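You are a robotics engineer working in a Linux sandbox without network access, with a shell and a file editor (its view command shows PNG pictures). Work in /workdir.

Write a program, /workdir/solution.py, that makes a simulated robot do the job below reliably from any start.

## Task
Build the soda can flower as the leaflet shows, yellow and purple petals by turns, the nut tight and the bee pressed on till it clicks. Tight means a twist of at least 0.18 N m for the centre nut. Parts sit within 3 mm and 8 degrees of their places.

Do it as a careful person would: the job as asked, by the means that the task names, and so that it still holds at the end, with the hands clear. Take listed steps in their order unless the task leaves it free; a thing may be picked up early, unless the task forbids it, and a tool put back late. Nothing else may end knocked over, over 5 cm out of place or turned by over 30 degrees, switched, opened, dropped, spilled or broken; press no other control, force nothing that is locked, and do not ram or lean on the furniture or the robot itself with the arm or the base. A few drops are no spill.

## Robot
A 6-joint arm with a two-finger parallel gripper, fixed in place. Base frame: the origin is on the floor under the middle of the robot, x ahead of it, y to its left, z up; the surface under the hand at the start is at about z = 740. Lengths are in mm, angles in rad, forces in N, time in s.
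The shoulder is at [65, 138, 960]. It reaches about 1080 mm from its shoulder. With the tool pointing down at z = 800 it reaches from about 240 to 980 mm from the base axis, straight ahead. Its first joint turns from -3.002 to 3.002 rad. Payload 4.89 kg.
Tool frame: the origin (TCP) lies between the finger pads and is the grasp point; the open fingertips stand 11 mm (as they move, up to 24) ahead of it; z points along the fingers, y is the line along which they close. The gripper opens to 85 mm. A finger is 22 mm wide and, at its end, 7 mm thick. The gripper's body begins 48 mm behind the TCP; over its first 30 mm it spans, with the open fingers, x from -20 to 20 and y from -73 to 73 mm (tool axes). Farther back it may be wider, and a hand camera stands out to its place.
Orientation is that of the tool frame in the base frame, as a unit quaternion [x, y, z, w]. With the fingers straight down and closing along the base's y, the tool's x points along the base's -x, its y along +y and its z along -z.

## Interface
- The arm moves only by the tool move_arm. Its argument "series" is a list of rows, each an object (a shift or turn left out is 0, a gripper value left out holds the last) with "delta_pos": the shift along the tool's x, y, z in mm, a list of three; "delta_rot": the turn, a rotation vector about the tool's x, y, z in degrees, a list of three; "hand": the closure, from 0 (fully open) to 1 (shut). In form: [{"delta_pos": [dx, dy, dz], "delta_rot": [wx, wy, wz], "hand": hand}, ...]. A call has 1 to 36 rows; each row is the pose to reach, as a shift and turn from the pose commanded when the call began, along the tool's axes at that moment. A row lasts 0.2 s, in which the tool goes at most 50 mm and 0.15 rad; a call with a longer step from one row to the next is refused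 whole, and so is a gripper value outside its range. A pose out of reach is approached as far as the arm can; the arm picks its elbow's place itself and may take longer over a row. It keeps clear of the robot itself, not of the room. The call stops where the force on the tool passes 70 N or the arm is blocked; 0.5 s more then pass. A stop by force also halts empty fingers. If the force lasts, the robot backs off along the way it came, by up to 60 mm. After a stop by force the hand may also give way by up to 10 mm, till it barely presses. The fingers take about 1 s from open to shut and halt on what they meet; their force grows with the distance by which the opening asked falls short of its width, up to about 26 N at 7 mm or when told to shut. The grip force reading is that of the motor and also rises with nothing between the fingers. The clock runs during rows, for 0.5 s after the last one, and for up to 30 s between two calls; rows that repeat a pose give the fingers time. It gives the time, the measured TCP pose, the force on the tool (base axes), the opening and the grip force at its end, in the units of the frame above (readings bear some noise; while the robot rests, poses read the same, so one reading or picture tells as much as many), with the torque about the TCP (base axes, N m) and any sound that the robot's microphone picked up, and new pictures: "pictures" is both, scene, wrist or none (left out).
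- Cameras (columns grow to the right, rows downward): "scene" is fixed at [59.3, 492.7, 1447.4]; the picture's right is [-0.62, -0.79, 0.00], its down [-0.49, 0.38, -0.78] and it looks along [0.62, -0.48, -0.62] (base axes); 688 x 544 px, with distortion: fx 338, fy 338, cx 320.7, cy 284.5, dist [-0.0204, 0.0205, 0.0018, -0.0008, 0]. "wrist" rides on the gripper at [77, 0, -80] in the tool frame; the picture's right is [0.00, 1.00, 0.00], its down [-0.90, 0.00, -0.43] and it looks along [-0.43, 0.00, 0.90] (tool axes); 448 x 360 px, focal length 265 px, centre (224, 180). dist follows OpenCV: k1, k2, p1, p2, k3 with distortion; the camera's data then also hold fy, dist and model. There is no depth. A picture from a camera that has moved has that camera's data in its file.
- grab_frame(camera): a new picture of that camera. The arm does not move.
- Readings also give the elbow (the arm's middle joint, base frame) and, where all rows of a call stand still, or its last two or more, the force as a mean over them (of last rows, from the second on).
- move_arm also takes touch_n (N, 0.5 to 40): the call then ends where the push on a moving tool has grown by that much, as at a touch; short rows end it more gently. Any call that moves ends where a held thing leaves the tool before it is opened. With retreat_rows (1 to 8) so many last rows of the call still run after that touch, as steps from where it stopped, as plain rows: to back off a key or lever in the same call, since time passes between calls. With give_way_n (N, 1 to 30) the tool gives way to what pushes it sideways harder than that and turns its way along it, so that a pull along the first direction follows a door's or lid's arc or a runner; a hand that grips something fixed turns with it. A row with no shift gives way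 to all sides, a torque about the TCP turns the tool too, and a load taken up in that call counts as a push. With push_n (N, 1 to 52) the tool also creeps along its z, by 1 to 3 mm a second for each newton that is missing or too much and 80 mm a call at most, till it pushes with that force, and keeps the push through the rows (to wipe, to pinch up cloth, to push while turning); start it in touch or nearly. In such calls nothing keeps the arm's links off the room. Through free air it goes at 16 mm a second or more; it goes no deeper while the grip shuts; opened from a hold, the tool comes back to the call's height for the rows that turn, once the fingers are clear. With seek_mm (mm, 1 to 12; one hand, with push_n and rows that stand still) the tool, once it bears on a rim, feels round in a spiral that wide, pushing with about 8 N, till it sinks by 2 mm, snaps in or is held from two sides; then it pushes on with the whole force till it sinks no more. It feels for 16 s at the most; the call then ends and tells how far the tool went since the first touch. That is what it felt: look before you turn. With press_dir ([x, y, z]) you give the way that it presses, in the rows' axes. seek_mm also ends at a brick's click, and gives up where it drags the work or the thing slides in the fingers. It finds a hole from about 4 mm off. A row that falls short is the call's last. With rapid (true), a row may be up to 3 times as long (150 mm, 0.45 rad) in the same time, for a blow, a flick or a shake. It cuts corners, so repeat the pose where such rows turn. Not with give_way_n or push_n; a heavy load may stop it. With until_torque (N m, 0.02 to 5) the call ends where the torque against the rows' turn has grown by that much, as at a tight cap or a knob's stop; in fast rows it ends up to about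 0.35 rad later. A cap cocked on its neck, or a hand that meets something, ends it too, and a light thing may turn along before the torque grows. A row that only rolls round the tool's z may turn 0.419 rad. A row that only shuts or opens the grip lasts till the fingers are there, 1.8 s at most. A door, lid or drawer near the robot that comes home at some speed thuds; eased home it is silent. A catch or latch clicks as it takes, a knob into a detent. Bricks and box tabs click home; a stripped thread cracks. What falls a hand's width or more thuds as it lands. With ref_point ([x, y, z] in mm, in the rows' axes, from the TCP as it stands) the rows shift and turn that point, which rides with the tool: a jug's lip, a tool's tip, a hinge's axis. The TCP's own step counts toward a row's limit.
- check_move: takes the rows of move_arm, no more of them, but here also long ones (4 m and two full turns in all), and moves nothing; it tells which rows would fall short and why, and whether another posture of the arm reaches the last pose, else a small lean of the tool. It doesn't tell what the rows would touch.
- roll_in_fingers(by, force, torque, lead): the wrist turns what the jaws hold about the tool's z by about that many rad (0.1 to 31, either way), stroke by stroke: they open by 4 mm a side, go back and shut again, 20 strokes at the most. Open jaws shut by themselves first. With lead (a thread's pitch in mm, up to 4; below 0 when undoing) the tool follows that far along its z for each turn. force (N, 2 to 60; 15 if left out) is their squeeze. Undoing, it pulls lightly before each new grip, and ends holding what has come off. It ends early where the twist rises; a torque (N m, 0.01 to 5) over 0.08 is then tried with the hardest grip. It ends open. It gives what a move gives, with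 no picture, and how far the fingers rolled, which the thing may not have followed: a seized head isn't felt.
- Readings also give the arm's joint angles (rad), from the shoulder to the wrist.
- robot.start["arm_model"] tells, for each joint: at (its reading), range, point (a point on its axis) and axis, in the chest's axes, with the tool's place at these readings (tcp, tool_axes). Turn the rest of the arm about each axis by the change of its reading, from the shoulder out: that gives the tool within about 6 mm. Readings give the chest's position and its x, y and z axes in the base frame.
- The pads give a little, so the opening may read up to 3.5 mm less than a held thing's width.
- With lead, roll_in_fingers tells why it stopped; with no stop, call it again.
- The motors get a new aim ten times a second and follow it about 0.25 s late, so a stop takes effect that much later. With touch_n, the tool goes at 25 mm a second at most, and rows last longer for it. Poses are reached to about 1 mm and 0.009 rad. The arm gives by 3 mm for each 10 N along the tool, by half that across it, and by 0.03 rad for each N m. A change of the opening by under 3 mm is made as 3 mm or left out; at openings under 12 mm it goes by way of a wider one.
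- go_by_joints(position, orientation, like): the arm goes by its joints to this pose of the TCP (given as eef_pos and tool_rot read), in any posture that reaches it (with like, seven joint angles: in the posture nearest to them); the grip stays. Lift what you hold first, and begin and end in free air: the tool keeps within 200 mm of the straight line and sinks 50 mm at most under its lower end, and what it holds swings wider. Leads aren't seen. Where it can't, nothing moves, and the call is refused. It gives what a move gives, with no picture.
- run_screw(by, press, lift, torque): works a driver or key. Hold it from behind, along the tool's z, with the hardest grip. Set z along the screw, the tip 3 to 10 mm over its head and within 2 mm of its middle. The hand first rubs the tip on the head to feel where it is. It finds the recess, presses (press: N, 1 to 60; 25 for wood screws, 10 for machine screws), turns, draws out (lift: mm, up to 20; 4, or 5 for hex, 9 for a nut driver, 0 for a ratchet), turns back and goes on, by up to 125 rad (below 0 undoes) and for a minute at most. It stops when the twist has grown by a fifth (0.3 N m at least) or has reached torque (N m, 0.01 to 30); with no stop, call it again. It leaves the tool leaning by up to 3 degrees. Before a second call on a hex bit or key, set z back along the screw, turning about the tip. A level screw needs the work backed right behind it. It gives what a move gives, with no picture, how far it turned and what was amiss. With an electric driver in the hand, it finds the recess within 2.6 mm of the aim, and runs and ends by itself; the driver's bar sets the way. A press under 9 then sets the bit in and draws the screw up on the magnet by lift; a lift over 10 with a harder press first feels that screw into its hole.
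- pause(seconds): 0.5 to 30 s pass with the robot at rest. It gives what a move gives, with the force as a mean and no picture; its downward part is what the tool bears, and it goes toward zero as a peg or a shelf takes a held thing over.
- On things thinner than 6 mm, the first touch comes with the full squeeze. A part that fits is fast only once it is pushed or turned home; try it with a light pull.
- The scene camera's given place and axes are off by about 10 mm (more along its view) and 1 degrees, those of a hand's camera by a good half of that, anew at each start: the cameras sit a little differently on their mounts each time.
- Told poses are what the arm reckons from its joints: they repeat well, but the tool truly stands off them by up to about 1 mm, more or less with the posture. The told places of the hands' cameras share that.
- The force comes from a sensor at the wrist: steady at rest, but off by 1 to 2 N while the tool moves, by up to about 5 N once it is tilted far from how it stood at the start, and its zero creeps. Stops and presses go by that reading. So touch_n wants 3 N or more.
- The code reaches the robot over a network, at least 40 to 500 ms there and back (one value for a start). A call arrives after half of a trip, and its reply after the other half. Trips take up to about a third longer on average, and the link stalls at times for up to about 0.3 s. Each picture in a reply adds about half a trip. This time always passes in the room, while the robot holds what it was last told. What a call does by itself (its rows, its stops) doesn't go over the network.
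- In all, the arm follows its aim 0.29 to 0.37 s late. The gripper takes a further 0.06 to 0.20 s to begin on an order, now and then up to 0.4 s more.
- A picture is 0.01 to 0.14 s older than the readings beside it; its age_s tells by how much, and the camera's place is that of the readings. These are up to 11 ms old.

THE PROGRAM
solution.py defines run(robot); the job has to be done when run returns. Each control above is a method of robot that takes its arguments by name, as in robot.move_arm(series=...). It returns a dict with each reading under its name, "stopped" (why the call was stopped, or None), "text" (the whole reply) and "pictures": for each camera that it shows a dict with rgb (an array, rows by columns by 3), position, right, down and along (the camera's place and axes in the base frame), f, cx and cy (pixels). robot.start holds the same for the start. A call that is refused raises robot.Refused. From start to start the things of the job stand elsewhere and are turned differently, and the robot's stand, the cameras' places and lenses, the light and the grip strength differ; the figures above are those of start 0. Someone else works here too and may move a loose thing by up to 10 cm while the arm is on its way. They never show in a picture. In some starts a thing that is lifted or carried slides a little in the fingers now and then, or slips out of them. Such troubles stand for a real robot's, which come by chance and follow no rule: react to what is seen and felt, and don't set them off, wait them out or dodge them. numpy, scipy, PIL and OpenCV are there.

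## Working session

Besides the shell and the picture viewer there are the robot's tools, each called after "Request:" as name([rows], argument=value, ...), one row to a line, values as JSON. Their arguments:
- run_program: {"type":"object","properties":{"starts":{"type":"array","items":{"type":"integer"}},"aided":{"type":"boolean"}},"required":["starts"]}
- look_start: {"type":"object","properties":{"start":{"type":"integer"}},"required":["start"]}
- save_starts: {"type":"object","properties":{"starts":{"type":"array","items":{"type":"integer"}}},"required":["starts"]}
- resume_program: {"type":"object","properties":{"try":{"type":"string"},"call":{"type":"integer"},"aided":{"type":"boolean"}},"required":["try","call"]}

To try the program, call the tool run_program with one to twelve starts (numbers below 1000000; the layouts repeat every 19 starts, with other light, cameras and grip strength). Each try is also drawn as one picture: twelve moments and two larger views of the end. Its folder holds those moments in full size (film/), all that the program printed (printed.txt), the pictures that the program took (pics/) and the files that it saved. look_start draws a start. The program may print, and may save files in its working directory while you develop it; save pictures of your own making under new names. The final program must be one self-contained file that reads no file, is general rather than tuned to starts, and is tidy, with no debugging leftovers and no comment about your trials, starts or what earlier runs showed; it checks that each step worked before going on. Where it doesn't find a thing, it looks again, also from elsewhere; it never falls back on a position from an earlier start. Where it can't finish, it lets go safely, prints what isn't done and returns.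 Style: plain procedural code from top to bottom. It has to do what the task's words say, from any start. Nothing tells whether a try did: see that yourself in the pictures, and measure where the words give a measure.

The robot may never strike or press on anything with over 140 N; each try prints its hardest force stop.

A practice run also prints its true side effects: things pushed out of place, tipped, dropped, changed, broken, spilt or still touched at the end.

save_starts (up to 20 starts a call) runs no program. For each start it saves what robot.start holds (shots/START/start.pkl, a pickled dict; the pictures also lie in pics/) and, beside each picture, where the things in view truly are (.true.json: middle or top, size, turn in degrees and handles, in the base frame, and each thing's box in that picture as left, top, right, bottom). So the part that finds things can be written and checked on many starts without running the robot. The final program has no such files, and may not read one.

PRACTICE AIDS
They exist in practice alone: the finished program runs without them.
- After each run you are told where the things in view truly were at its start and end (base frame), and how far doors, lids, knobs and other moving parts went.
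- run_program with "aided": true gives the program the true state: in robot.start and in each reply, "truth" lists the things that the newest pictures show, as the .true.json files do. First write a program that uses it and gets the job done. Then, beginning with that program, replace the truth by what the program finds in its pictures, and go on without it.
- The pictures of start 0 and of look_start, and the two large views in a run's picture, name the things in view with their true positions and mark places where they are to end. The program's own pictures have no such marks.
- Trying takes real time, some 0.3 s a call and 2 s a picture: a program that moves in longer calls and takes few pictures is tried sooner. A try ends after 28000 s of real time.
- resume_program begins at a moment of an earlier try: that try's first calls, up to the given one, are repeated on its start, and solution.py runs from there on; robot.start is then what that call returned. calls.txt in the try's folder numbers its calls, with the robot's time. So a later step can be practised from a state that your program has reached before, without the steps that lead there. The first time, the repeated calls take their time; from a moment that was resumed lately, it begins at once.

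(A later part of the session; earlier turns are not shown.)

```bash
cd /workdir; cat src/60_plan.py
```

```text
# ---------------------------------------------------------------- keeping clear

ROOMY = 10.0


def spheres_of(kind, pose):
    bulk = np.array(SHAPES[kind].bulk, float)
    return np.column_stack([bulk[:, :3] @ pose[1].T + pose[0], bulk[:, 3]])


def footprint(spheres, margin):
    mask = np.zeros(GRID.shape[:2], np.uint8)
    for sphere in spheres:
        cv2.circle(mask, [int(index) for index in cell_of(sphere)[::-1]], round((sphere[3] + margin) / CELL), 1, -1)
    return mask > 0


def scenery(without=None, built=None):
    """Spheres round the stand, what is built on it and the loose parts."""
    things = [("stand", (state.stand, np.eye(3)))]
    things += [(kind, shifted(pose, state.stand)) for kind, pose in (state.built.values() if built is None else built)]
    things += [(part.kind, part.pose) for part in state.loose if part is not without]
    return np.vstack([spheres_of(kind, pose) for kind, pose in things])


def map_obstacles():
    """Fills racks, leaning leaflets, the wall and all unknown things with points."""
    table = state.table
    solid = table.top & ~table.bare
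    rack = morph(solid & table.wood & ~table.big, cv2.MORPH_OPEN, 6)
    for part in state.loose:
        rack &= part.kind in PETALS or ~footprint(spheres_of(part.kind, part.pose), 8 if part.kind in TUMBLED else 14)
    other = solid & ~footprint(scenery(), 14) & ~morph(rack, cv2.MORPH_DILATE, 18)
    near_clutter = morph(table.big & table.wood, cv2.MORPH_DILATE, 150) & ~morph(table.big, cv2.MORPH_DILATE, 18)
    slim = morph(other & near_clutter & morph(table.top, cv2.MORPH_ERODE, 48), cv2.MORPH_OPEN, 6)
    other = morph(other, cv2.MORPH_OPEN, 12) | morph(slim, cv2.MORPH_DILATE, 18)
    paper = morph(other & table.big & (cv2.blur(table.white.astype(np.float32), (9, 9)) > 0.25), cv2.MORPH_DILATE, 6)
    other |= paper
    height = np.where(other, 910.0, np.where(rack, 758.0, 0.0))
    depth = np.zeros(paper.shape[1])
    for row in range(len(paper)):
        depth = (depth + CELL) * other[row]
        height[row] = np.where(paper[row], np.minimum(TABLE_Z + 1.8 * depth, 1020), height[row])
    wall = np.nonzero(table.bare.any(1))[0].max() + 2
    height[wall:wall + 1] = 1400
    tops = np.column_stack([GRID[height > 0][:, :2], height[height > 0]])
    rim = height - cv2.erode(height, np.ones((3, 3), np.uint8)) > 15
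    sides = [GRID[rim & (height > z)] + (z - TABLE_Z) * UP for z in range(750, 1400, 10)]
    state.obstacles = cKDTree(np.vstack([tops, *sides, [(0, 0, 0)]]))


def hand_spheres(gap):
    """Spheres round the hand in the tool frame; the first twelve are the fingertips."""
    half, tip = gap / 2, fingertip(gap)
    spheres = [(x, s * (half + 3.5), tip - z, 3.5) for s in (-1, 1) for x in (-7.5, 0, 7.5) for z in (3.5, 11)]
    for s in (-1, 1):
        spheres += [(x, s * (half + 7), tip - 22, 7) for x in (-5, 5)]
        spheres += [(0, s * (half + 12), tip - 38, 13), (0, s * max(half + 16, 38), -38, 18),
                    (0, s * (40 + 0.15 * gap), -62, 22), (0, s * 18, -68, 22), (-38, s * 9, -104, 20)]
    return np.array(spheres + [(0, 0, z, 42) for z in (-112, -145, -180, -212)] + [(82, 0, -92, 27), (52, 0, -104, 20)])


def clearance(pose, gap, spheres, load=None):
    """Room in mm round hand, wrist and load at a tool pose; below zero where it collides or is out of reach."""
    p, R = pose
    _, last, spare, links = arm_posture(p, R)
    if spare < 0 or abs(last) > 172:
        return -1000.0
    body = hand_spheres(gap) if load is None else np.vstack([hand_spheres(gap), load])
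    centres = np.vstack([p + body[:, :3] @ R.T, links])
    room = np.minimum(state.obstacles.query(centres, distance_upper_bound=120)[0], centres[:, 2] - TABLE_Z)
    room = np.minimum(room, (cdist(centres, spheres[:, :3]) - spheres[:, 3]).min(1)) - np.r_[body[:, 3], [60] * len(links)]
    room[:12] = np.where(room[:12] < 2, 4 * room[:12] + 4, room[:12] + 10)
    return room.min()


def within_reach(pose, z, pull=0.0):
    """The pose lifted to the height z and drawn towards the robot until the arm reaches it."""
    inward = -unit(level(pose[0] - state.shoulder, 0))
    p = level(pose[0], max(z, pose[0][2])) + pull * inward
    for _ in range(25):
        if -np.inf < arm_posture(p, pose[1])[2] < 12:
            p = p + 12 * inward
    return p, pose[1]


def way_out(pose, back, z, pull):
    """Via poses that draw a low hand back along its fingers and then lift it to the height z."""
    drawn = backed(pose, back * (pose[0][2] < 900))
    return [drawn, within_reach(drawn, z, pull)]


def pace(leg):
    """The length of a row on this leg: short where the hand is low and near the stand."""
    near = any(p[2] < 960 and apart(p, state.stand) < 280 for p, _ in poses_between(*leg))
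    return 24.0 if near else 45.0


def travel(goal, gap=None, look=False):
    """Goes to a tool pose by the first way that has room; tells whether the arm got there."""
    start, spheres = state.aim, scenery()
    load = spheres_of(state.load.kind, state.load.held) if state.load else None
    gaps = np.linspace(finger_gap() if gap is None else gap, finger_gap(), 3)

    def room_at(pose):
        changing = np.ptp(gaps) > 2 and np.linalg.norm(pose[0] - start[0]) < 250
        return min(clearance(pose, width, spheres, load) for width in gaps[:3 if changing else 1])

    wanted = min(18, room_at(start) - 1, room_at(goal) - 1)
    ways = [[]] + [way_out(start, backs[0], z, pull) + way_out(goal, backs[1], z, pull)[::-1]
                   for backs in ((0, 0), (130, 0), (0, 130), (130, 130))
                   for pull in (0, 60, 160) for z in (max(start[0][2], goal[0][2], 880), 1010, 1070)]
    best_room, best_legs = -np.inf, None
    for way in ways:
        corners = [start]
        for via in way:
            if min(np.linalg.norm(via[0] - other[0]) for other in (corners[-1], goal)) > 3:
                corners.append(via)
        legs = list(zip(corners, corners[1:] + [goal]))
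        room = min(room_at(pose) for leg in legs for pose in poses_between(*leg, step=18))
        if room > best_room:
            best_room, best_legs = room, legs
        if room >= wanted:
            break
    poses = [pose for leg in best_legs for pose in poses_between(*leg, pace(leg)) + [leg[1]]]
    return best_room > min(wanted, 0) - 3 and run_poses(poses, gap=gap, look=look)


def roomiest(options, room_of):
    """Of (penalty, choice) pairs the choice with the least penalty, counting lack of room as one too."""
    best_cost, best = np.inf, None
    for penalty, choice in sorted(options, key=lambda option: option[0]):
        if penalty >= best_cost:
            break
        room = room_of(choice)
        if room > 0 and penalty + 3 * max(0.0, ROOMY - room) < best_cost:
            best_cost, best = penalty + 3 * max(0.0, ROOMY - room), choice
    return best, best_cost


def in_shade(target, towards_eye, spheres):
    """Whether one of the spheres hides the target from this direction."""
    offsets = spheres[:, :3] - target
    along = offsets @ towards_eye
    return ((along > 35) & (np.linalg.norm(offsets - along[:, None] * towards_eye, axis=1) < spheres[:, 3] + 16)).any()


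def viewpoint(target, towards_eye, distance, gap=85):
    """A free tool pose whose camera looks at the target from about this direction, past the flower if it is on the table."""
    options, spheres = [], scenery()
    for yaw in range(-180, 180, 20):
        for pitch in (-30, -18, -6, 6, 18, 28):
            R = downward(yaw, pitch)
            back = -R @ CAMERA_AXES[:, 2]
            penalty = (angle_between(back, towards_eye) + 0.04 * swing(R, state.aim[1])
                       + 70 * (target[2] < 790 and in_shade(target, back, spheres)))
            options += [(penalty + 0.15 * extra, (target + (distance + extra) * back - R @ CAMERA_AT, R)) for extra in (0, 50, 110)]
    return roomiest(options, lambda pose: clearance(pose, gap, spheres) - 10)[0]


# ---------------------------------------------------------------- the flower's plan

STACK = [("spacer", 52), ("leaves", 68), ("spacer", 80), ("leaves", 96), ("spacer", 108), ("calyx", 124), ("hub", 140)]
SEATS = {"dome": 153.5, "nut": 167.5, "bee": 184.0}
LEAF_GAP, LEAF_PLAY = 31.5, 3.0


def slot_pose(index, hub):
    return compose(hub, (SLOT_RADIUS * spoke(36 * index) + HUB_THICK * UP, attitude(36 * index)))


def whole_flower():
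    """All parts up to the petals at their places, relative to the stand."""
    stack = [(kind, (z * UP, attitude(state.axis))) for kind, z in STACK]
    return stack + [(PETALS[index % 2], slot_pose(index, stack[-1][1])) for index in range(10)]


def hub_pose():
    return shifted(state.built["hub"][1], state.stand)


def places_for(kind):
    """The poses on the flower that the part may take now, each with its name."""
    if kind in PETALS:
        return [(index, slot_pose(index, hub_pose())) for index in range(PETALS.index(kind), 10, 2) if index not in state.built]
    yaw = heading(hub_pose()[1][:, 0]) if "hub" in state.built else state.axis
    period = 72 if kind == "bee" else SHAPES[kind].period or 12
    return [(kind, (level(state.stand, STEM_TOP + 5), attitude(yaw + offset))) for offset in range(0, 360, period)]


def grips_for(part, to_place):
    """Tool poses in the part's frame by which it can be taken, each with a penalty.

    Between its neighbours on the hub a petal has room only with the fingers in line with its blade.
    """
    shape = SHAPES[part.kind]
    tip = fingertip(shape.width)
    if part.kind in PETALS:
        yaws = [(side + offset, abs(offset) / 2) for side in (90, 270) for offset in (0, -12, 12)]
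        yaws = yaws if to_place else [(yaw, 0) for yaw in range(0, 360, 15)]
    elif part.kind == "leaves":
        yaws = [(side + offset, abs(offset) / 3) for side in (0, 180) for offset in (0, -15, 15, -30, 30)]
    elif part.kind == "bee":
        yaws = [(0, 0), (180, 0)]
    else:
        yaws = [(yaw, 0) for yaw in range(0, 360, 12)]
    grips = []
    for pitch in (0, -10, 10, -20, 20):
        point = (shape.tips + max(0.0, 11 * np.sin(np.radians(abs(pitch))) - 1)) * UP
        for yaw, penalty in yaws:
            R = downward(yaw, pitch)
            grips.append((penalty + abs(pitch) * (1.0 if part.kind in PETALS else 2.5), (point - tip * R[:, 2], R)))
    return grips


def turning_grips(part):
    """Like grips_for, for a tumbled part; the camera has to be on the side that comes up."""
    shape, grips = SHAPES[part.kind], []
    for back, edge in shape.turns:
        up = unit(part.pose[1][2] - (part.pose[1][2] @ back) * back)
        for rank, lean in enumerate(np.radians(shape.leans)):
            z, wide = -np.cos(lean) * up - np.sin(lean) * back, np.cos(lean) * back - np.sin(lean) * up
            point = edge * back + (shape.tips + 22 * np.sin(lean)) * up + 11 * wide
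            tcp = point - fingertip(shape.width) * z
            grips += [(3 * rank + 40 * (1 - s), (tcp, np.column_stack([s * wide, np.cross(z, s * wide), z]))) for s in (-1, 1)]
    return grips


def blade_grips(part):
    """Like grips_for, by the upper half of a blade that stands on edge."""
    side, grips = np.sign(part.pose[1][2, 1]), []
    normal = unit(np.array([-0.2, -0.2 * side, 1.0]))
    for x in (42, 34, 50):
        for lean in (0, -15, 15, -30, 30, -50, 50):
            z = turn(lean * normal) @ unit(np.array([0, -side, -0.2]))
            tcp = blade([x], [side])[0] + 9 * z - fingertip(0) * z
            grips += [((abs(x - 42) + abs(lean)) / 3, (tcp, np.column_stack([np.cross(y, z), y, z]))) for y in (normal, -normal)]
    return grips


def failures_near(pose, distance):
    return sum(np.linalg.norm(pose[0] - tried[0]) < distance and swing(pose[1], tried[1]) < 25 for tried in state.failed)


def grip_room(part, grip, spheres):
    tool = compose(part.pose, grip)
    return min(clearance(backed(tool, distance), SHAPES[part.kind].opening, spheres) for distance in (0, 15, 35, 60))


def place_room(kind, tool, spheres):
    gap = SHAPES[kind].opening if kind in (*PETALS, *TUMBLED) else SHAPES[kind].width
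    return min(clearance(pose, gap, spheres) for pose in (shifted(tool, UP), shifted(tool, 30 * UP), backed(tool, 20), backed(tool, 40)))


def choose_grip(part, places=None, built=None):
    """The best grip that has room on the table and, if places are given, at one of them; and its cost."""
    spheres = scenery(part, built)

    def room_of(grip):
        room = grip_room(part, grip, spheres) if failures_near(compose(part.pose, grip), 10) < 2 else -1.0
        if room > 0 and places and not any(place_room(part.kind, compose(pose, grip), spheres) > 0 for _, pose in places):
            return -1.0
        return room

    def awkwardness(grip):
        tool = compose(part.pose, grip)
        return abs(arm_posture(*tool)[1]) / 60 + 15 * failures_near(tool, 15)

    if part.kind in TUMBLED:
        grips = blade_grips(part) if part.kind == "petal on edge" else turning_grips(part)
    else:
        grips = grips_for(part, bool(places))
    return roomiest([(penalty + awkwardness(grip), grip) for penalty, grip in grips], room_of)


def choose_straddle(collar):
    """The best tool pose that has one leaf of a collar on the stem between its open fingers."""
    options, spheres = [], scenery()
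    for end in (0, 180):
        for lean in (20, 30, 40):
            tips = 42 * spoke(end) + (2 + 11 * np.sin(np.radians(lean))) * UP
            for R in (attitude(end, lean) @ downward(yaw) for yaw in (0, 180)):
                tool = compose(collar, (tips - fingertip(LEAF_GAP) * R[:, 2], R))
                options.append((lean / 3 + abs(arm_posture(*tool)[1]) / 60, tool))
    return roomiest(options, lambda tool: min(clearance(backed(tool, distance), 70, spheres) for distance in range(0, 141, 20)))[0]


def elbow_room(without=None):
    """For each place on the table, a penalty for being cramped, near the flower or awkward to reach; and the bare room round it."""
    bare = state.table.bare & ~footprint(scenery(without), 0)
    room = cv2.distanceTransform(np.pad(bare, 1).astype(np.uint8), cv2.DIST_L2, 5)[1:-1, 1:-1] * CELL
    return (np.maximum(0, 105 - room) + np.maximum(0, 290 - np.linalg.norm(GRID - state.stand, axis=2))
            + np.maximum(0, abs(np.hypot(GRID[..., 0], GRID[..., 1]) - 620) - 170)) / 2, room


def free_spots():
    """Bare places on the table, each with a penalty."""
    penalty, room = elbow_room()
    cost = np.where(room > 45, np.linalg.norm(GRID - state.aim[0], axis=2) / 25 + penalty, np.inf)[::7, ::7].ravel()
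    return [(cost[index], GRID[::7, ::7].reshape(-1, 3)[index]) for index in np.argsort(cost)[:50] if cost[index] < np.inf]


def resting_place(part):
    """The best pose in which to set the held part on the table, such that it is easy to take again."""
    shape, spots, spheres, options = SHAPES[part.kind], free_spots(), scenery() + [0, 0, 0, 10], []
    tips = np.array([(x, s * (shape.opening / 2 + 7), fingertip(shape.width)) for x in (-11, 11) for s in (-1, 1)])
    hull = np.vstack([shape.hull, (tips - part.held[0]) @ part.held[1]])
    for penalty, pitch, roll in shape.downs:
        for yaw in range(0, 360, 20):
            R = attitude(yaw, pitch, roll)
            facing = heading(R[:, 0] if abs(R[2, 2]) > 0.7 else -R[:, 2])
            foot = level(-R @ (shape.hull.mean(0)), 1 - (hull @ R[2]).min())
            if (R @ part.held[1].T)[2, 2] < -0.1:
                options += [(penalty + cost + abs(wrap(facing - heading(spot))) / 20, (spot + foot, R)) for cost, spot in spots]

    def room_of(pose):
        room = min(ROOMY, place_room(part.kind, compose(pose, inverse(part.held)), spheres)) - 7 * failures_near(pose, 120)
        on_its_side = TUMBLED.get(part.kind) == PETALS and pose[1][2, 2] < 0.7
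        return -1 if room > 0 and on_its_side and choose_grip(SimpleNamespace(kind="petal on its side", pose=pose))[1] > 40 else room

    return roomiest(options, room_of)[0]


def pushes_for(part):
    """The ways in which the part can slide to a better place: a penalty, where the fingertips begin, and their stroke."""
    body, others, cramped = spheres_of(part.kind, part.pose), scenery(part), elbow_room(part)[0]
    inland, pushes = morph(state.table.top, cv2.MORPH_ERODE, 40), []

    def room(shift):
        centres = body[:, :3] + shift
        return (np.minimum(state.obstacles.query(centres)[0], (cdist(centres, others[:, :3]) - others[:, 3]).min(1)) - body[:, 3]).min()

    for way in spoke(np.arange(0, 360, 20)):
        offsets = body[:, :3] - part.pose[0]
        in_lane = abs(offsets @ np.cross(UP, way)) < body[:, 3] + 12
        behind = max([8.0, *(body[:, 3] - offsets @ way)[in_lane]]) + 14
        for length in (30, 60, 100):
            end = cell_of(part.pose[0] + length * way)
            if min(room(s * way) for s in range(10, length + 1, 10)) > min(0, room(0 * way)) - 3 and inland[end]:
                penalty = cramped[end] + behind / 3
                pushes.append((penalty, level(part.pose[0] - behind * way, TABLE_Z), (length + min(behind, 30) - 8) * way))
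    return pushes


def choose_push(part):
    """The best tool pose from which shut fingers can push the part into the open, and their stroke."""
    options, spheres, others = [], scenery(), scenery(part)
    leaning = [(lean, turn(lean * spoke(side + 90)) @ downward(yaw + side))
               for lean in (20, 28, 35, 42, 48, 57) for side in range(0, 360, 15) for yaw in range(0, 360, 90)]
    for penalty, start, stroke in pushes_for(part):
        for lean, R in [(0, downward(yaw + heading(stroke))) for yaw in range(0, 360, 90)] + leaning:
            tool = start + (3 + 11 * np.sin(np.radians(lean))) * UP - fingertip(0) * R[:, 2], R
            options.append((penalty + lean / 3, (tool, stroke)))

    def room_of(push):
        tool, stroke = push
        room = -1 if failures_near(tool, 20) else clearance(tool, 0, spheres)
        return room if room < 0 else min(*[clearance(backed(tool, distance), 0, spheres) for distance in (20, 45, 70)],
                                         *[clearance(shifted(tool, share * stroke), 0, others) for share in (0, 0.3, 0.6, 1)])

    return roomiest(options, room_of)[0]
```

```bash
cd /workdir; sed -n 1,380p src/70_actions.py
```

```text
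# ---------------------------------------------------------------- looking

SURVEY = ([(410, y, -12) for y in (280, 80, -120, -320, -520)] + [(570, y, -12) for y in (-520, -320, -120, 80, 280)]
          + [(690, 280, 3), (700, 80, 3), (700, -120, 3), (690, -320, 3), (660, -520, 8)])
EDGES = ([(270, y, 0.3) for y in (320, 110, -100, -310, -520)] + [(480, -700, -0.3), (760, -680, -0.7)]
         + [(1000, y, -0.7) for y in (-420, -120, 180)] + [(760, 420, -0.4), (480, 420, -0.2)])


def go(pose, gap=None, look=False):
    """Travels to the pose; gives the view from there if asked for."""
    if not travel(pose, gap, look):
        raise Setback("the arm found no way through")
    return take_view(state.reply) if look else None


def look_from(target, towards_eye, distance, gap=85):
    pose = viewpoint(target, towards_eye, distance, gap)
    return [take_view(state.reply)] if pose and travel(pose, gap, look=True) else []


def rise():
    """Draws the hand back and up, clear of all that is on the table."""
    move(backed(state.aim, 30), step=15)
    for _ in range(3):
        if travel(within_reach((state.aim[0], downward(lean_and_yaw(*state.aim)[1])), 1060)):
            return
        feel(backed(state.aim, 50), force=6)
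    feel(within_reach(state.aim, 1060), force=8)


def look_round():
    """Takes pictures of the whole table from above."""
    rise()
    replies = []
    for x, y, pitch in SURVEY:
        R = downward(0, pitch)
        if move((np.array([x, y, 1130.0]) - R @ CAMERA_AT, R), gap=85, look=True):
            replies.append(state.reply)
    if state.tint is None:
        state.tint = table_tint([reply["pictures"]["wrist"]["rgb"] for reply in replies[:10]])
    return [take_view(reply) for reply in replies]


def flower_spheres():
    return np.vstack([np.zeros((0, 4))] + [spheres_of(kind, shifted(pose, state.stand)) for kind, pose in state.built.values()])


def blank_out(view):
    """Marks as hidden what the flower covers in the view."""
    for sphere in flower_spheres():
        depth = (sphere[:3] - view.eye) @ view.axes[:, 2]
        if depth > 40:
            middle = [int(v) for v in project(view, sphere[:3])]
            cv2.circle(view.labels, middle, int(view.f * (sphere[3] + 5) / depth), HIDDEN, -1)
    return view


def still_needed(kind):
    return NEEDED[kind] - sum(built == kind for built, _ in state.built.values())


def is_missing(kind):
    """Whether a part that could be of this kind is neither built in nor known to lie on the table."""
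    def short_of(kinds):
        return sum(map(still_needed, kinds)) > sum(part.kind in kinds or TUMBLED.get(part.kind) == kinds for part in state.loose)

    return kind != "stand" and short_of(TUMBLED.get(kind, (kind,))) and (kind not in PETALS or short_of(PETALS))


def take_stock(views):
    """Finds the loose parts in the views. Which way up a fallen nut or dome lies shows only from close by."""
    for view in views:
        blank_out(view)
    left_out = ["stand"] + [kind for kind in ("nut", "dome") if any(kind in fallen for fallen in state.fallen)]
    state.loose = [part for kind in NEEDED if kind not in left_out and still_needed(kind) > 0
                   for part in find_parts(kind, views, SHAPES[kind].sure)[:still_needed(kind)]]


def is_new(part):
    return all(apart(a, b) > 16 for other in state.loose
               for a, b in [(part.pose[0], other.pose[0]), (middle_of(part.kind, part.pose), middle_of(other.kind, other.pose))])


def candidates(views, least):
    """The missing parts, upright or fallen over, that the views seem to show; the likeliest first."""
    parts = [part for kind in filter(is_missing, SHAPES) for part in find_parts(kind, views, least * SHAPES[kind].sure)]
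    return sorted(filter(is_new, parts), key=lambda part: -part.score / SHAPES[part.kind].sure)


def stray_petal(middle, reach, heights, views):
    """A petal that lies anyhow round this place, clear of all that is known."""
    spheres = scenery()
    spheres = spheres[np.linalg.norm(spheres[:, :2] - middle[:2], axis=1) < 1.5 * reach + 20]
    across = np.arange(-reach, reach + 1, 2.0)
    spots = middle + np.stack(np.meshgrid(across, across, heights), -1).reshape(-1, 3)
    for sphere in spheres:
        spots = spots[np.linalg.norm(spots - sphere[:3], axis=1) > sphere[3] + 2.5]
    known = [part.pose[0] for part in state.loose] + [pose[0] + state.stand for _, pose in state.built.values()]
    return petal_among(spots, views, known)


def look_at(middle, away, within=50):
    """Looks closely at a place on the table, from all round if need be; tells whether a missing part lies there."""
    views = []
    for sides in ((-35, 35), (130, -130)):
        views += [blank_out(view) for side in sides for view in look_from(middle, UP + 0.7 * spoke(away + side), 180)]
        found = [part for part in candidates(views, 1) if apart(middle_of(part.kind, part.pose), middle) < within]
        if found:
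            break
    if not found and len(views) > 2 and any(map(is_missing, PETALS)):
        found = list(filter(None, [stray_petal(level(middle, TABLE_Z), within + 10, range(6, 46, 2), views)]))
    state.loose += found[:1]
    if not found:
        state.failed.append((middle, np.eye(3)))
    return bool(found)


def looks_in_vain(point):
    return failures_near((point, np.eye(3)), 25)


def look_closer(views):
    """Looks closely at whatever may be a missing part."""
    for likely in sorted(candidates(views, 0.6), key=lambda part: looks_in_vain(middle_of(part.kind, part.pose)))[:7]:
        if is_missing(likely.kind) and is_new(likely):
            look_at(middle_of(likely.kind, likely.pose), heading(likely.pose[1][:, 2]))


def look_for_knobs(views):
    """Looks closely at the brown lumps on the table that belong to nothing known."""
    open_table = morph(state.table.bare, cv2.MORPH_CLOSE, 45) & ~morph(state.table.big, cv2.MORPH_ERODE, 6)
    open_table &= np.linalg.norm(GRID - state.stand, axis=2) > 66
    knobs = knobs_among(np.vstack([GRID[open_table] + z * UP for z in (7, 15, 23, 31)]), views, 2)
    knobs = [knob for knob in knobs if all(apart(knob, part.pose[0]) > 14 for part in state.loose)]
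    for knob in sorted(knobs, key=looks_in_vain)[:6]:
        if any(map(is_missing, PETALS)):
            look_at(knob, heading(knob - state.stand))


def complete_stock(views):
    """Searches for the parts that the views did not show: fallen over, on the flower, under it or at the table's edges."""
    look_closer(views)
    if "hub" in state.built:
        clear_flower()
    if any(map(is_missing, SHAPES)):
        sights = [(np.array([x, y, TABLE_Z]), UP + lean * spoke(heading((x, y))), 370) for x, y, lean in EDGES]
        sights += [(state.stand + 90 * spoke(side), UP + 0.9 * spoke(side), 290) for side in range(30, 360, 60)]
        views = [blank_out(view) for sight in sights for view in look_from(*sight)] + views
        look_closer(views)
        look_for_knobs(views)


def get_bearings():
    """Maps the table, calibrates the camera and finds the stand and the parts."""
    views = look_round()
    for calibrated in (False, True):
        map_table(views)
        stands, hubs = (find_parts(kind, views, 0.3, 4 if calibrated else 1) for kind in ("stand", "hub"))
        if not stands or not hubs:
            raise Setback("the stand or the hub is not in sight")
        state.stand = level(stands[0].pose[0], TABLE_Z)
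        take_stock(views)
        map_obstacles()
        if not calibrated:
            middle = hubs[0].pose[0] + HUB_THICK * UP
            close = [view for side in (-90, 0, 90)
                     for view in look_from(middle, UP - 0.45 * spoke(heading(middle) + side), 190)]
            for _ in range(3):
                used, error = calibrate(close + views_of(middle, views, 5), hubs[0])
            yaws = [heading(view.R[:, 0]) for view in used]
            if len(used) < 4 or error > 0.6 or np.linalg.norm(spoke(np.array(yaws)).mean(0)) > 0.92:
                raise Setback("the camera is not calibrated")
            for view in views:
                place_camera(view, state.mount)
    complete_stock(views)
    map_obstacles()
    state.axis = arm_posture(state.stand + 200 * UP, downward())[0] + 18


def unblocked(outline, pose, spheres):
    """The outline without the points that the spheres hide from the eye."""
    centres = (spheres[:, :3] - pose[0]) @ pose[1]

    def seen(eye):
        points, tangents = outline(eye)
        offsets = centres - points[:, None]
        along = (offsets * unit(eye - points)[:, None]).sum(2)
        free = ~((along > spheres[:, 3]) & ((offsets ** 2).sum(2) - along ** 2 < spheres[:, 3] ** 2)).any(1)
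        return points[free], tangents[free]

    return seen


def in_the_way(view):
    """Spheres round all that may hide a part of the flower in this view."""
    held = [spheres_of(state.load.kind, compose((view.p, view.R), state.load.held))] if state.load else []
    return np.vstack([flower_spheres(), *held])


def track_stand(views):
    """Follows the pot and its stem; tells whether the views, and the newest by itself, show them."""
    guess = state.stand, np.eye(3)
    outline = unblocked(lambda eye: joined(stand_outline(eye), stem_outline(eye)), guess, in_the_way(views[0]))
    share, pose = fit_pose(outline, guess, views, [3, 3, 0.3, 0.01, 0.01, 0.01])
    if min(share, edge_share(outline, pose, views[-1:])) < 0.3:
        return False
    state.stand = level(pose[0], TABLE_Z)
    return True


def set_hub(pose, colours):
    """Notes where the hub is, and the petals in its slots."""
    state.stand = level(pose[0], TABLE_Z)
    hub = (pose[0][2] - TABLE_Z) * UP, attitude(heading(pose[1][:, 0]))
    state.built = {name: entry for name, entry in state.built.items() if name not in range(10)}
    state.built["hub"] = "hub", hub
    state.built.update({index: (colour, slot_pose(index, hub)) for index, colour in colours.items()})


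def track_hub(views):
    """Follows the hub on the stem, and the petals with it; tells whether the views show it."""
    colours = {index: state.built[index][0] for index in range(10) if index in state.built}
    free = [index for index in range(10) if index not in colours]
    p, R = hub_pose()
    spheres, fits = in_the_way(views[-1]), []
    spheres = spheres[spheres[:, 2] > p[2] + 9]
    for shifts in ([0 * UP], ring(5, 0, 6)):
        for guess in [(p + shift, attitude(yaw) @ R) for shift in shifts for yaw in range(-16, 17, 4)]:
            outline = unblocked(lambda eye: hub_outline(eye, free), guess, spheres)
            share, pose = fit_pose(outline, guess, views, [3, 3, 0.8, 0.3, 0.3, 3], reaches=(5, 3, 2, 1.5))
            fits.append((share * slot_match(pose, views), pose))
        score, pose = max(fits, key=lambda fit: fit[0])
        if score > 0.33:
            outline = unblocked(lambda eye: raised_hub_outline(eye, free), pose, spheres)
            _, pose = fit_pose(outline, pose, list(map(without_wood, views)), [1, 1, 0.8, 0.3, 0.3, 1.5], reaches=(2, 1.5, 1.5))
            set_hub(pose, colours)
            return True
    return False


def is_crooked(seat, views):
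    """Whether the views show the petal at this seat too high or askew."""
    guesses = [compose(seat, (z * UP, attitude(0, pitch)))
               for z, pitch in ((0, 2), (4, 10), (7, 18), (2, -6), (3, -14), (5, -22), (7, -30))]
    fits = [fit_pose(petal_outline, guess, views, [0.5, 0.5, 2, 1.5, 4, 2], seat[1]) for guess in guesses]
    share, pose = max(fits, key=lambda fit: fit[0])
    return share < 0.4 or pose[0][2] - seat[0][2] > 2.6 or swing(pose[1], seat[1]) > 7.5


def count_petals(views):
    """Reads from the views which slots hold which petals; yellow ones count as the even slots.

    Once the nut clamps the hub, so that a petal can be drawn out safely, a crooked one does not count.
    """
    hub, colours = hub_pose(), {}
    for index in range(10):
        seats = [compose(slot_pose(index, hub), (z * UP, attitude(0, pitch))) for z, pitch in ((0, 4), (5, 11))]
        score, colour = max((pose_match(SHAPES[colour].marks[:2], seat, views), colour) for colour in PETALS for seat in seats)
        if score > 0.55 and not ("nut" in state.built and is_crooked(slot_pose(index, hub), views)):
            colours[index] = colour
    if sum(colour != PETALS[index % 2] for index, colour in colours.items()) > len(colours) / 2:
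        hub, colours = (hub[0], hub[1] @ attitude(36)), {(index - 1) % 10: colour for index, colour in colours.items()}
    set_hub(hub, colours)


def seated_pose(name, views):
    """The pose of a part of the stack, if the views show it at its place on the stem."""
    kind, pose = state.built[name]
    shape, (p, R) = SHAPES[kind], shifted(pose, state.stand)
    guesses = [(p, attitude(yaw) @ R) for yaw in range(-88, 89, 8) if abs(yaw) <= shape.period / 2 + 6]
    share, pose = max((fit_pose(shape.outline, guess, views, [0.5, 0.5, 1.5, 0.5, 0.5, 4]) for guess in guesses), key=lambda fit: fit[0])
    return pose if share > 0.35 and abs(pose[0][2] - p[2]) < 3.5 and pose_match(shape.marks[:1], pose, views) > 0.25 else None


def track_flower(views):
    return track_hub(views) if "hub" in state.built else track_stand(views)


def stem_top(view):
    """Where the stem's end is, by a view from above and by what stands round it."""
    share, pose = fit_pose(stem_outline, (state.stand, np.eye(3)), [view], [1, 1, 0.01, 0.01, 0.01, 0.01], reaches=(3, 2, 1.5))
    seen = share > 0.55 and apart(pose[0], state.stand) < 2
    return level((pose[0] + state.stand) / 2 if seen else state.stand, STEM_TOP)


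def find_flower(all_round=False):
    """Looks for the stand, or the hub once it is on, and counts the petals; gives the views."""
    kind, known = "hub" if "hub" in state.built else "stand", state.stand
    height, distance, marks = (894, 190, HUB_FROM_AFAR) if kind == "hub" else (850, 250, SHAPES[kind].marks)

    def look(sides, lean, distance):
        return [view for side in sides
                for view in look_from(level(state.stand, height), UP - lean * spoke(heading(state.stand) + side), distance)]

    for side in (0, -60, 60):
        views = look((side - 50, side + 50), 0.5, distance)
        if views and track_flower(views):
            if all_round or "nut" in state.built:
                views += look((side + 110, side + 180, side - 110, side), 0.6, distance)
                track_flower(views)
            if kind == "hub":
                count_petals(views)
            return views
        state.stand = known
        wide, foot = look([side], 0.3, 310), hub_pose()[0] if kind == "hub" else known
        guesses = [(foot + [x, y, 0], np.eye(3)) for x in range(-130, 131, 5) for y in range(-130, 131, 5)]
        if wide:
            state.stand = level(search_pose(marks, guesses, wide + views, [3, 3, 0, 0, 0, 0])[1][0], TABLE_Z)
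    state.stand = known
    raise Setback("the " + kind + " is not to be found")


def recheck(part, views):
    """Measures a loose part anew in close views; one that was found again after a doubt is doubted less."""
    shape, views = SHAPES[part.kind], list(map(blank_out, views))
    guesses = part.pose, search_pose(shape.marks, [part.pose], views, spread_of(part.kind, 2.3, 3))[1]
    score, pose = max((measure_part(part.kind, guess, views) for guess in guesses), key=lambda fit: fit[0])
    newest = max(pose_match(shape.marks, pose, views[-1:]) / 0.5, edge_share(shape.outline, pose, views[-1:]) / 0.35)
    if min(score / (0.72 * shape.sure), newest) < 0.7 ** failures_near(part.pose, 10):
        state.failed.append(part.pose)
        raise Setback("the " + part.kind + " is not where it was")
    part.score, part.pose = score, pose


def check_hold(part, view):
    """Measures how the part sits in the fingers, unless an earlier view showed that better and it has not slid since."""
    shape, view = SHAPES[part.kind], in_hand(view)
    if part.kind in PETALS:
        outline, spread, view = held_petal_outline, [0.5, 0.3, 0.4, 0.7, 1.5, 3], without_wood(view)
    else:
        outline, spread = shape.outline, [1.5, 0.3, 0.7, 0.3, 1.5, 3 if shape.period else 0.01]
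    (p, R), fits = part.gripped, []
    for slide in (0, 2.5, 4.5, 6.5):
        for yaw in (0, -5, 5, -10, 10) if shape.period and part.kind != "bee" else (0,):
            share, pose = fit_pose(outline, (p + slide * UP, R @ attitude(yaw)), [view], spread)
            fits.append((share - 0.005 * abs(yaw) - 0.08 * (slide > 0) - 0.06 * (pose[0][0] - p[0]) ** 2, share, pose))
    _, share, pose = max(fits, key=lambda fit: fit[0])
    if share > part.clearness or share > 0.6 and differs(pose, part.held):
        part.held, part.clearness = pose, share


def differs(a, b):
    return np.linalg.norm(a[0] - b[0]) > 1.2 or swing(a[1], b[1]) > 2.5


def has_shifted(petal, view):
    """Whether the view shows that the held petal has turned or slid since it was measured."""
    (p, R), view, fits = petal.held, without_wood(in_hand(view)), []
    for slide, yaw in [(0, yaw) for yaw in (0, -3, 3, -6, 6, -10, 10)] + [(2.5, 0), (5, 0)]:
        share, pose = fit_pose(petal_top_outline, (p + slide * UP, R @ attitude(yaw)), [view], [0.3, 0.1, 0.2, 0.2, 0.3, 3])
        fits.append((share - 0.1 * (slide > 0), pose))
    return differs(max(fits, key=lambda fit: fit[0])[1], petal.held)


# ---------------------------------------------------------------- handling

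def grip_pose(part, places):
    grip, _ = choose_grip(part, places)
    if grip is None:
        raise Setback("the " + part.kind + " cannot be gripped where it lies")
    return grip


def pick_up(part, places=None):
    """Looks closely at the part, grips it and lifts it."""
    shape, views = SHAPES[part.kind], []
    grip = grip_pose(part, places)
    if shape.play or part.kind in TUMBLED:
        side = part.pose[1][:, 1] * np.sign((state.aim[0] - part.pose[0]) @ part.pose[1][:, 1])
        side = spoke(heading(part.pose[1][:, 2]) + 35) if part.kind in TUMBLED else side
        views += look_from(middle_of(part.kind, part.pose), UP + 0.8 * side, 170)
    tool = compose(part.pose, grip)
    wide = 60 if shape.play and clearance(backed(tool, 60), 60, scenery(part)) > 0 else shape.opening
    views.append(go(backed(tool, 60), wide, look=True))
    recheck(part, views)
    grip = grip_pose(part, places)
    go(backed(compose(part.pose, grip), 60), shape.opening)
    state.failed.append(compose(part.pose, grip))
    if not move(backed(compose(part.pose, grip), 22), step=20, look=True):
        raise Setback("the hand met something over the " + part.kind)
```

```bash
cd /workdir; sed -n 381,720p src/70_actions.py; cat src/80_run.py
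```

```text
    recheck(part, views + [take_view(state.reply)])
    take_hold(part, grip)


def take_hold(part, grip):
    """Comes down on the part from just above, grips it and lifts it."""
    shape, tool = SHAPES[part.kind], compose(part.pose, grip)
    if not feel(tool) and np.linalg.norm(tool_pose()[0] - tool[0]) > 2:
        raise Setback("the fingers met something at the " + part.kind)
    gap = set_gap(48 if "dome" in part.kind else 0)
    if gap < 0.5 or abs(gap - shape.width) > 2.5:
        set_gap(shape.opening)
        raise Setback("the fingers missed the " + part.kind)
    state.failed.pop()
    p, R = compose(inverse(tool_pose()), part.pose)
    part.held = part.gripped = p - [0, p[1] - inverse(grip)[0][1], 0], R
    part.clearness = 0.3
    state.loose = [other for other in state.loose if other is not part]
    state.load = part
    out = part.pose[1][:, 2] if part.kind in PETALS else UP
    if not (move(shifted(state.aim, 16 * out), step=5) and move(within_reach(state.aim, state.aim[0][2] + 30), step=15)):
        raise Setback("the " + part.kind + " did not come along")


def holding_at(pose):
    """The tool pose that holds the load at this pose."""
    return compose(pose, inverse(state.load.held))


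def imbalance(index):
    """How lopsided the hub is loaded with one more petal in this slot."""
    return np.linalg.norm(sum(spoke(36 * slot) for slot in range(10) if slot == index or slot in state.built))


def best_place(places, height, drawback=lambda name: 0.0):
    """Of the named poses the one that the hand reaches with most ease."""
    spheres = scenery()
    options = []
    for name, pose in places:
        last = arm_posture(*holding_at(shifted(pose, height * UP)))[1]
        options.append((abs(last - arm_posture(*state.aim)[1]) / 30 + abs(last) / 60 + 30 * drawback(name), (name, pose)))
    place, _ = roomiest(options, lambda place: place_room(state.load.kind, holding_at(shifted(place[1], height * UP)), spheres))
    if place is None:
        raise Setback("there is no room to place the " + state.load.kind)
    return place


def let_go(gap, clear):
    """Opens the fingers and draws them straight back."""
    set_gap(gap)
    state.load = None
    return move(backed(state.aim, clear), step=8, look=True)


def find_again(middle, away, within):
    if not look_at(middle, away, within):
        raise Setback("a part is not where it was left")


def put_down():
    """Sets the load on the table, the right way up if the hand can hold it so, and looks how it lies."""
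    part = state.load
    if part.kind in TUMBLED and not SHAPES[part.kind].period:
        part.held = part.held[0], part.held[1] @ attitude(heading(-part.held[1][2]))
    pose = resting_place(part)
    if pose is None:
        raise Stuck("there is no room to set the " + part.kind + " down")
    state.failed.append(pose)
    go(holding_at(shifted(pose, 40 * UP)))
    go(holding_at(shifted(pose, 14 * UP)))
    if feel(holding_at(pose), step=3) or tool_pose()[0][2] < holding_at(pose)[0][2] + 3:
        state.failed.pop()
    let_go(SHAPES[part.kind].opening, 40)
    middle = middle_of(part.kind, pose)
    find_again(level(middle, TABLE_Z + 10), heading(-middle), 60)


def lift_away(petal):
    """Takes a petal from a cramped place and sets it down in the open."""
    shape, grip = SHAPES[petal.kind], grip_pose(petal, None)
    state.failed.append(compose(petal.pose, grip))
    view = go(backed(compose(petal.pose, grip), 40), shape.opening, look=True)
    if edge_share(shape.outline, petal.pose, [view]) < 0.25:
        raise Setback("the petal is not where it was")
    take_hold(petal, grip)
    put_down()


def clear_flower():
    """Takes off any petal that has jumped out of its slot and lies on the flower, or is jammed in it."""
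    for _ in range(5):
        if not any(map(is_missing, PETALS)):
            return
        views = find_flower(all_round=True)
        petal = any(map(is_missing, PETALS)) and stray_petal(hub_pose()[0], 64, range(20, 43, 2), views)
        if not petal:
            return
        lift_away(petal)


def push_out(part):
    """Slides a part that cannot be gripped where it lies into the open, with shut fingers."""
    push = choose_push(part)
    if push is None:
        raise Setback("the " + part.kind + " cannot be reached where it lies")
    tool, stroke = push
    state.failed.append(tool)
    go(backed(tool, 70), 0)
    if feel(tool):
        feel(shifted(tool, stroke), force=7)
        move(shifted(state.aim, -6 * unit(stroke)), step=6)
    move(backed(state.aim, 30), step=10)
    state.loose = [other for other in state.loose if other is not part]
    middle = level(part.pose[0] + stroke - 12 * unit(stroke), TABLE_Z + 10)
    find_again(middle, heading(middle - state.stand), 110)


def shift_part(part):
    """Brings a part to a better place on the table, or turns it the right way up."""
    state.shifts += 1
    if state.shifts > 90:
        raise Stuck("the " + part.kind + " does not come to lie well")
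    if part.kind == "petal on its side" and not choose_grip(part)[0]:
        part.kind, part.stray = "petal on edge", True
    if not choose_grip(part)[0]:
        push_out(part)
    elif part.stray:
        lift_away(part)
    else:
        pick_up(part)
        put_down()


def show_load(pose):
    """Holds the load at this pose and measures how it sits in the fingers; gives the view."""
    part = state.load
    go(holding_at(pose))
    run_poses([state.aim], look=True)
    if abs(finger_gap() - SHAPES[part.kind].width) > 2.5:
        raise Setback("the " + part.kind + " has slipped in the fingers")
    view = take_view(state.reply)
    check_hold(part, view)
    return view


def line_up(pose, earlier=()):
    """Holds the load at this pose and measures it and the flower, in this view and the earlier ones."""
    views = [*earlier, show_load(pose)]
    if not track_flower(views):
        raise Setback("the flower is not where it was")
    return views


def hole_miss(hole, goal):
    """How far the held part's hole, at this height in it, is off the goal."""
    error = compose(compose(tool_pose(), state.load.held), (hole * UP, np.eye(3)))[0] - goal
    return error, np.hypot(error[0], error[1]) / 0.25


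def thread(part, seat, lowest=892.0):
    """Leads the held part down the stem until it is at its seat, the TCP is at its lowest or it meets something."""
    _, (_, R) = best_place(places_for(part.kind), 0)
    ahead, aside = (unit(level(holding_at((UP, R))[1][:, axis], 0)) for axis in (0, 1))
    hole = DOME_HOLE if part.kind == "dome" else 0.0
    back = 62 if part.kind in ("leaves", "calyx", "hub") else 40
    for offset in (0 * ahead, 1.2 * ahead, -1.2 * ahead, aside, -aside, 2.4 * ahead, -2.4 * ahead):
        top = stem_top(line_up((level(state.stand, STEM_TOP + 22) - back * ahead, R))[0]) + offset
        move(holding_at((top + 14 * UP, R)))
        height = 2.5 + hover(holding_at((top + (2.5 - hole) * UP, R)), lambda: hole_miss(hole, top + 2.5 * UP))[2]
        feel(shifted(state.aim, -(height + 6) * UP), step=3, force=7)
        if compose(tool_pose(), part.held)[0][2] + hole < STEM_TOP - 4:
            feel(holding_at((level(top, max(TABLE_Z + seat, lowest - part.held[0][2])), R)), force=6)
            return R
        move(holding_at((top + 14 * UP, R)), step=5)
    raise Setback("the " + part.kind + " did not go onto the stem")


def swing_leaves(name, pose):
    """Brings a collar that has turned on its way down back into line; the fingers close loosely round one leaf."""
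    seat = state.built[name][1][0]
    for _ in range(7):
        yaw = heading(pose[1][:, 0])
        error = wrap(state.axis - yaw, 180)
        state.built[name] = "leaves", (seat, attitude(yaw))
        stroke = np.sign(error) * min(abs(error) + LEAF_PLAY, 16)
        tool = abs(error) > 4.5 and choose_straddle((state.stand + seat, attitude(yaw + stroke)))
        if not tool:
            return
        go(backed(tool, 140), 70)
        if feel(tool):
            set_gap(LEAF_GAP)
            set_gap(50)
        move(backed(state.aim, 140), step=12)
        pose = seated_pose(name, find_flower())
        if not pose:
            return


def stack_ring(part, name, seat):
    """Slides a spacer, a collar, the hub or the dome down the stem; the fingers stay above the petals' knobs."""
    R = thread(part, seat + 1.5, 933.5 if name == "dome" else 892)
    state.built[name] = part.kind, (seat * UP, R)
    let_go(SHAPES[part.kind].width + (6 if name == "dome" else 12), STEM_TOP + 35 - state.aim[0][2])
    pose = seated_pose(name, [take_view(state.reply)]) or next(filter(None, (seated_pose(name, [view]) for view in find_flower())), None)
    if not pose:
        del state.built[name]
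        raise Setback("the " + part.kind + " is not at its place on the stem")
    if part.kind == "leaves":
        swing_leaves(name, pose)


def touch_stem(R):
    """Sets the held petal's tab on the stem's end, unless the bee is on; gives the TCP's height there."""
    top = level(hub_pose()[0], STEM_TOP - TAB[2])
    expected = holding_at((top, R))[0][2]
    if "bee" in state.built:
        return expected
    move(holding_at((top + 8 * UP, R)), step=20)
    feel(holding_at((top - 6 * UP, R)), step=3)
    heights = []
    for _ in range(2):
        run_poses([shifted(state.aim, -0.8 * UP)] * 2)
        heights.append(tool_pose()[0][2])
    move(holding_at((top + 8 * UP, R)), step=4)
    if abs(np.mean(heights) - expected) > 3:
        raise Setback("the petal's tab did not meet the stem where it should")
    return np.mean(heights)


def tab_offset(view, index, touched):
    """Where the view shows the held tab's end, in the axes of its slot.

    One view does not tell how far off the tab is; the height at which it touched the stem does.
    """
    p, R = guess = hub_pose()
    free, spheres = [slot for slot in range(10) if slot not in state.built], in_the_way(view)
    outline = unblocked(lambda eye: hub_outline(eye, free), guess, spheres[spheres[:, 2] > p[2] + 9])
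    fits = [fit_pose(outline, (p, attitude(yaw) @ R), [view], [2, 2, 0.3, 0.05, 0.05, 3]) for yaw in (0, -1, 1, -2, 2)]
    share, hub = max(fits, key=lambda fit: fit[0])
    if share < 0.3:
        raise Setback("the flower is not where it was")
    mouth, axes = slot_pose(index, hub)
    p, R = compose((view.p, view.R), state.load.held)
    near_edge = np.array([(x, np.sign((view.eye - p) @ R[:, 1]) * TAB[1], TAB[2]) for x in np.linspace(-3, 3, 13)])
    pixel = project(view, p + R @ TAB_END) + [0, brightening(view, p + near_edge @ R.T) - 0.1]
    return (on_level(view, pixel, mouth[2] + view.p[2] - touched + STEM_OVER_HUB) - mouth) @ axes


def tab_miss(index, touched):
    """How far the held tab's end is off its place just over the slot."""
    error = tab_offset(take_view(state.reply), index, touched) - TAB_AIM
    return slot_pose(index, hub_pose())[1] @ error, max(abs(error) / (0.09, 0.15, 0.7))


def size_up(petal):
    """Measures the held petal and the hub from several sides; gives the free slot of its colour that it is to go into."""
    index, seat = best_place(places_for(petal.kind), 0, imbalance)
    for angle in (0, -50, 50, 180):
        pose = shifted(seat, 55 * spoke(36 * index + angle + heading(hub_pose()[1][:, 0])) + 62 * UP)
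        if petal.clearness < 0.75 and place_room(petal.kind, holding_at(pose), scenery()) > 5:
            show_load(pose)
    views, across = [], seat[1][:, 1]
    for shift in (45 * UP + 22 * across, 45 * UP - 22 * across, 62 * UP):
        views = line_up(shifted(slot_pose(index, hub_pose()), shift), views)
    if petal.clearness < 0.4 or np.linalg.norm(petal.held[0] - petal.gripped[0]) > 3.5:
        raise Setback("the " + petal.kind + " petal has slid in the fingers")
    return index


def set_petal(petal):
    """Lowers the held petal's tab into a slot without touching the hub, which would shake out the others."""
    for _ in range(4):
        index = size_up(petal)
        seat = slot_pose(index, hub_pose())
        touched = touch_stem(seat[1])
        p, R = holding_at(shifted(seat, seat[1] @ TAB_AIM))
        move((level(p, touched + 8), R), step=20)
        hover((level(p, touched - STEM_OVER_HUB + TAB_AIM[2]), R), lambda: tab_miss(index, touched), look=True)
        if not has_shifted(petal, take_view(state.reply)):
            break
        move(shifted(state.aim, 20 * UP), step=5)
        petal.clearness = 0.3
    else:
        raise Setback("the " + petal.kind + " petal does not sit still in the fingers")
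    mouth = touched - STEM_OVER_HUB
    if not (sink(mouth - np.array([0.6, 2.5, 3.8, 5.1]), 1.7) and sink(mouth - np.array([7.2, 9.3, 11.3]), 3)):
        move(shifted(state.aim, 20 * UP), step=3)
        raise Setback("the " + petal.kind + " petal did not go into its slot")
    if tool_pose()[0][2] > mouth + TAB[2] + 1:
        sink([state.aim[0][2] - 0.6], 3)
    state.built[index] = petal.kind, shifted(slot_pose(index, hub_pose()), -state.stand)
    let_go(18.5, 30)


def screw_nut(part):
    """Runs the nut down the thread until it is tight."""
    thread(part, SEATS["nut"])
    state.built["nut"] = "nut", (SEATS["nut"] * UP, np.eye(3))
    state.load = None
    slide = part.held[0][2] - part.gripped[0][2]
    if slide > 1.5:
        set_gap(36)
        feel(backed(state.aim, -slide), step=2)
    for _ in range(6):
        reply = take_reply(state.robot.roll_in_fingers(by=20, force=20, torque=0.22, lead=1.25))
        on_nut = finger_gap() > SHAPES["nut"].width
        tight = on_nut and "rose to the torque" in (reply["stopped"] or "")
        if tight or not on_nut:
            break
    move(backed(state.aim, 45), step=10, look=True)
    if not (tight and (seated_pose("nut", [take_view(state.reply)]) or seated_pose("nut", find_flower()))):
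        del state.built["nut"]
        raise Stuck("the nut is not down on the dome" if tight else "the nut does not get tight")


def press_bee(part):
    """Presses the bee's cap onto the stem's end until it clicks."""
    clicks = state.clicks
    R = thread(part, SEATS["bee"])
    for _ in range(16):
        if state.clicks == clicks and abs(state.reply["wrist_force"][2]) < 48:
            move(shifted(state.aim, -2 * UP), step=2)
    if state.clicks == clicks:
        move(shifted(state.aim, 40 * UP), step=5)
        raise Setback("the bee did not click")
    state.built["bee"] = "bee", (SEATS["bee"] * UP, R)
    let_go(SHAPES["bee"].opening, 45)


# ---------------------------------------------------------------- the job

def steps_left():
    """The names and kinds of the parts that the leaflet still asks for, in its order."""
    steps = [("hub" if kind == "hub" else kind + str(seat), kind) for kind, seat in STACK]
    steps += [(index, colour) for first, colour in enumerate(PETALS) for index in range(first, 10, 2)]
    steps += [(kind, kind) for kind in SEATS]
    return [step for step in steps if step[0] not in state.built]


def gets_covered(part):
    """Whether the finished flower would be in the way of taking this part."""
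    if part.kind not in (*PETALS, *SEATS) or apart(part.pose[0], state.stand) > 230 or len(steps_left()) < 4:
        return False
    return choose_grip(part, None, whole_flower())[1] > min(choose_grip(part)[1], 150) + 14


def tidy_up():
    """Stands tumbled parts up, and moves parts that lie too near the stand."""
    while True:
        tumbled = sorted((part for part in state.loose if part.kind in TUMBLED or part.stray), key=lambda part: choose_grip(part)[1])
        part = tumbled[0] if tumbled else next(filter(gets_covered, state.loose), None)
        if part is None or not tumbled and state.shifts > 12:
            return
        shift_part(part)


def do_step(name, kind):
    """Builds in one part of this kind, or first lays it so that it can be."""
    parts = [part for part in state.loose if part.kind == kind]
    if not parts:
        raise Setback("no " + kind + " is in sight")
    places = places_for(kind)
    part = min(parts, key=lambda part: min(choose_grip(part, places)[1], 200) + 0.01 * apart(part.pose[0], state.stand))
    grip, _ = choose_grip(part, places)
    if grip is None or kind in PETALS and failures_near(compose(part.pose, grip), 15):
        shift_part(part)
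        tidy_up()
        return
    pick_up(part, places)
    if kind in PETALS:
        set_petal(part)
    elif kind == "nut":
        screw_nut(part)
    elif kind == "bee":
        press_bee(part)
    else:
        stack_ring(part, name, SEATS["dome"] if kind == "dome" else STACK[len(state.built)][1])
    if "hub" in state.built:
        find_flower()


def free_the_hand():
    """Sets down what is still in the hand."""
    if state.load and finger_gap() > SHAPES[state.load.kind].width / 2:
        rise()
        put_down()
    state.load = None


def look_afresh():
    """Finds the flower and all loose parts."""
    if state.axis is None:
        get_bearings()
        find_flower()
    else:
        views = look_round()
        find_flower()
        take_stock(views)
        complete_stock(views)


def build():
    """Does the leaflet's steps; after a setback it looks round and goes on from what it sees."""
    setbacks, lost = [], True
    while lost or steps_left():
        try:
            if lost:
                free_the_hand()
                look_afresh()
                tidy_up()
                lost = False
            else:
                do_step(*steps_left()[0])
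        except Setback as setback:
            print("Setback:", setback)
            lost = True
            setbacks.append((len(state.built), str(setback)))
            if len(setbacks) > 40 or setbacks.count(setbacks[-1]) > 6:
                raise Stuck(setback)


def run(robot):
    state.robot, state.shoulder = robot, np.array(robot.start["chest position"]) + [60, 0, 0]
    state.mount, state.tint, state.axis, state.stand, state.obstacles = np.zeros(6), None, None, 0 * UP, cKDTree([0 * UP])
    state.built, state.loose, state.load, state.failed = {}, [], None, []
    state.clicks, state.shifts, state.fallen = 0, 0, set()
    take_reply(robot.start)
    try:
        build()
        print("The flower is built.")
    except (Stuck, robot.Refused) as trouble:
        print("Stopped because", trouble)
        print("Not done:", ", ".join(kind for _, kind in steps_left()) or "the last check")
    try:
        free_the_hand()
    except (Stuck, Setback, robot.Refused) as trouble:
        print("On letting go:", trouble)
    rise()
```

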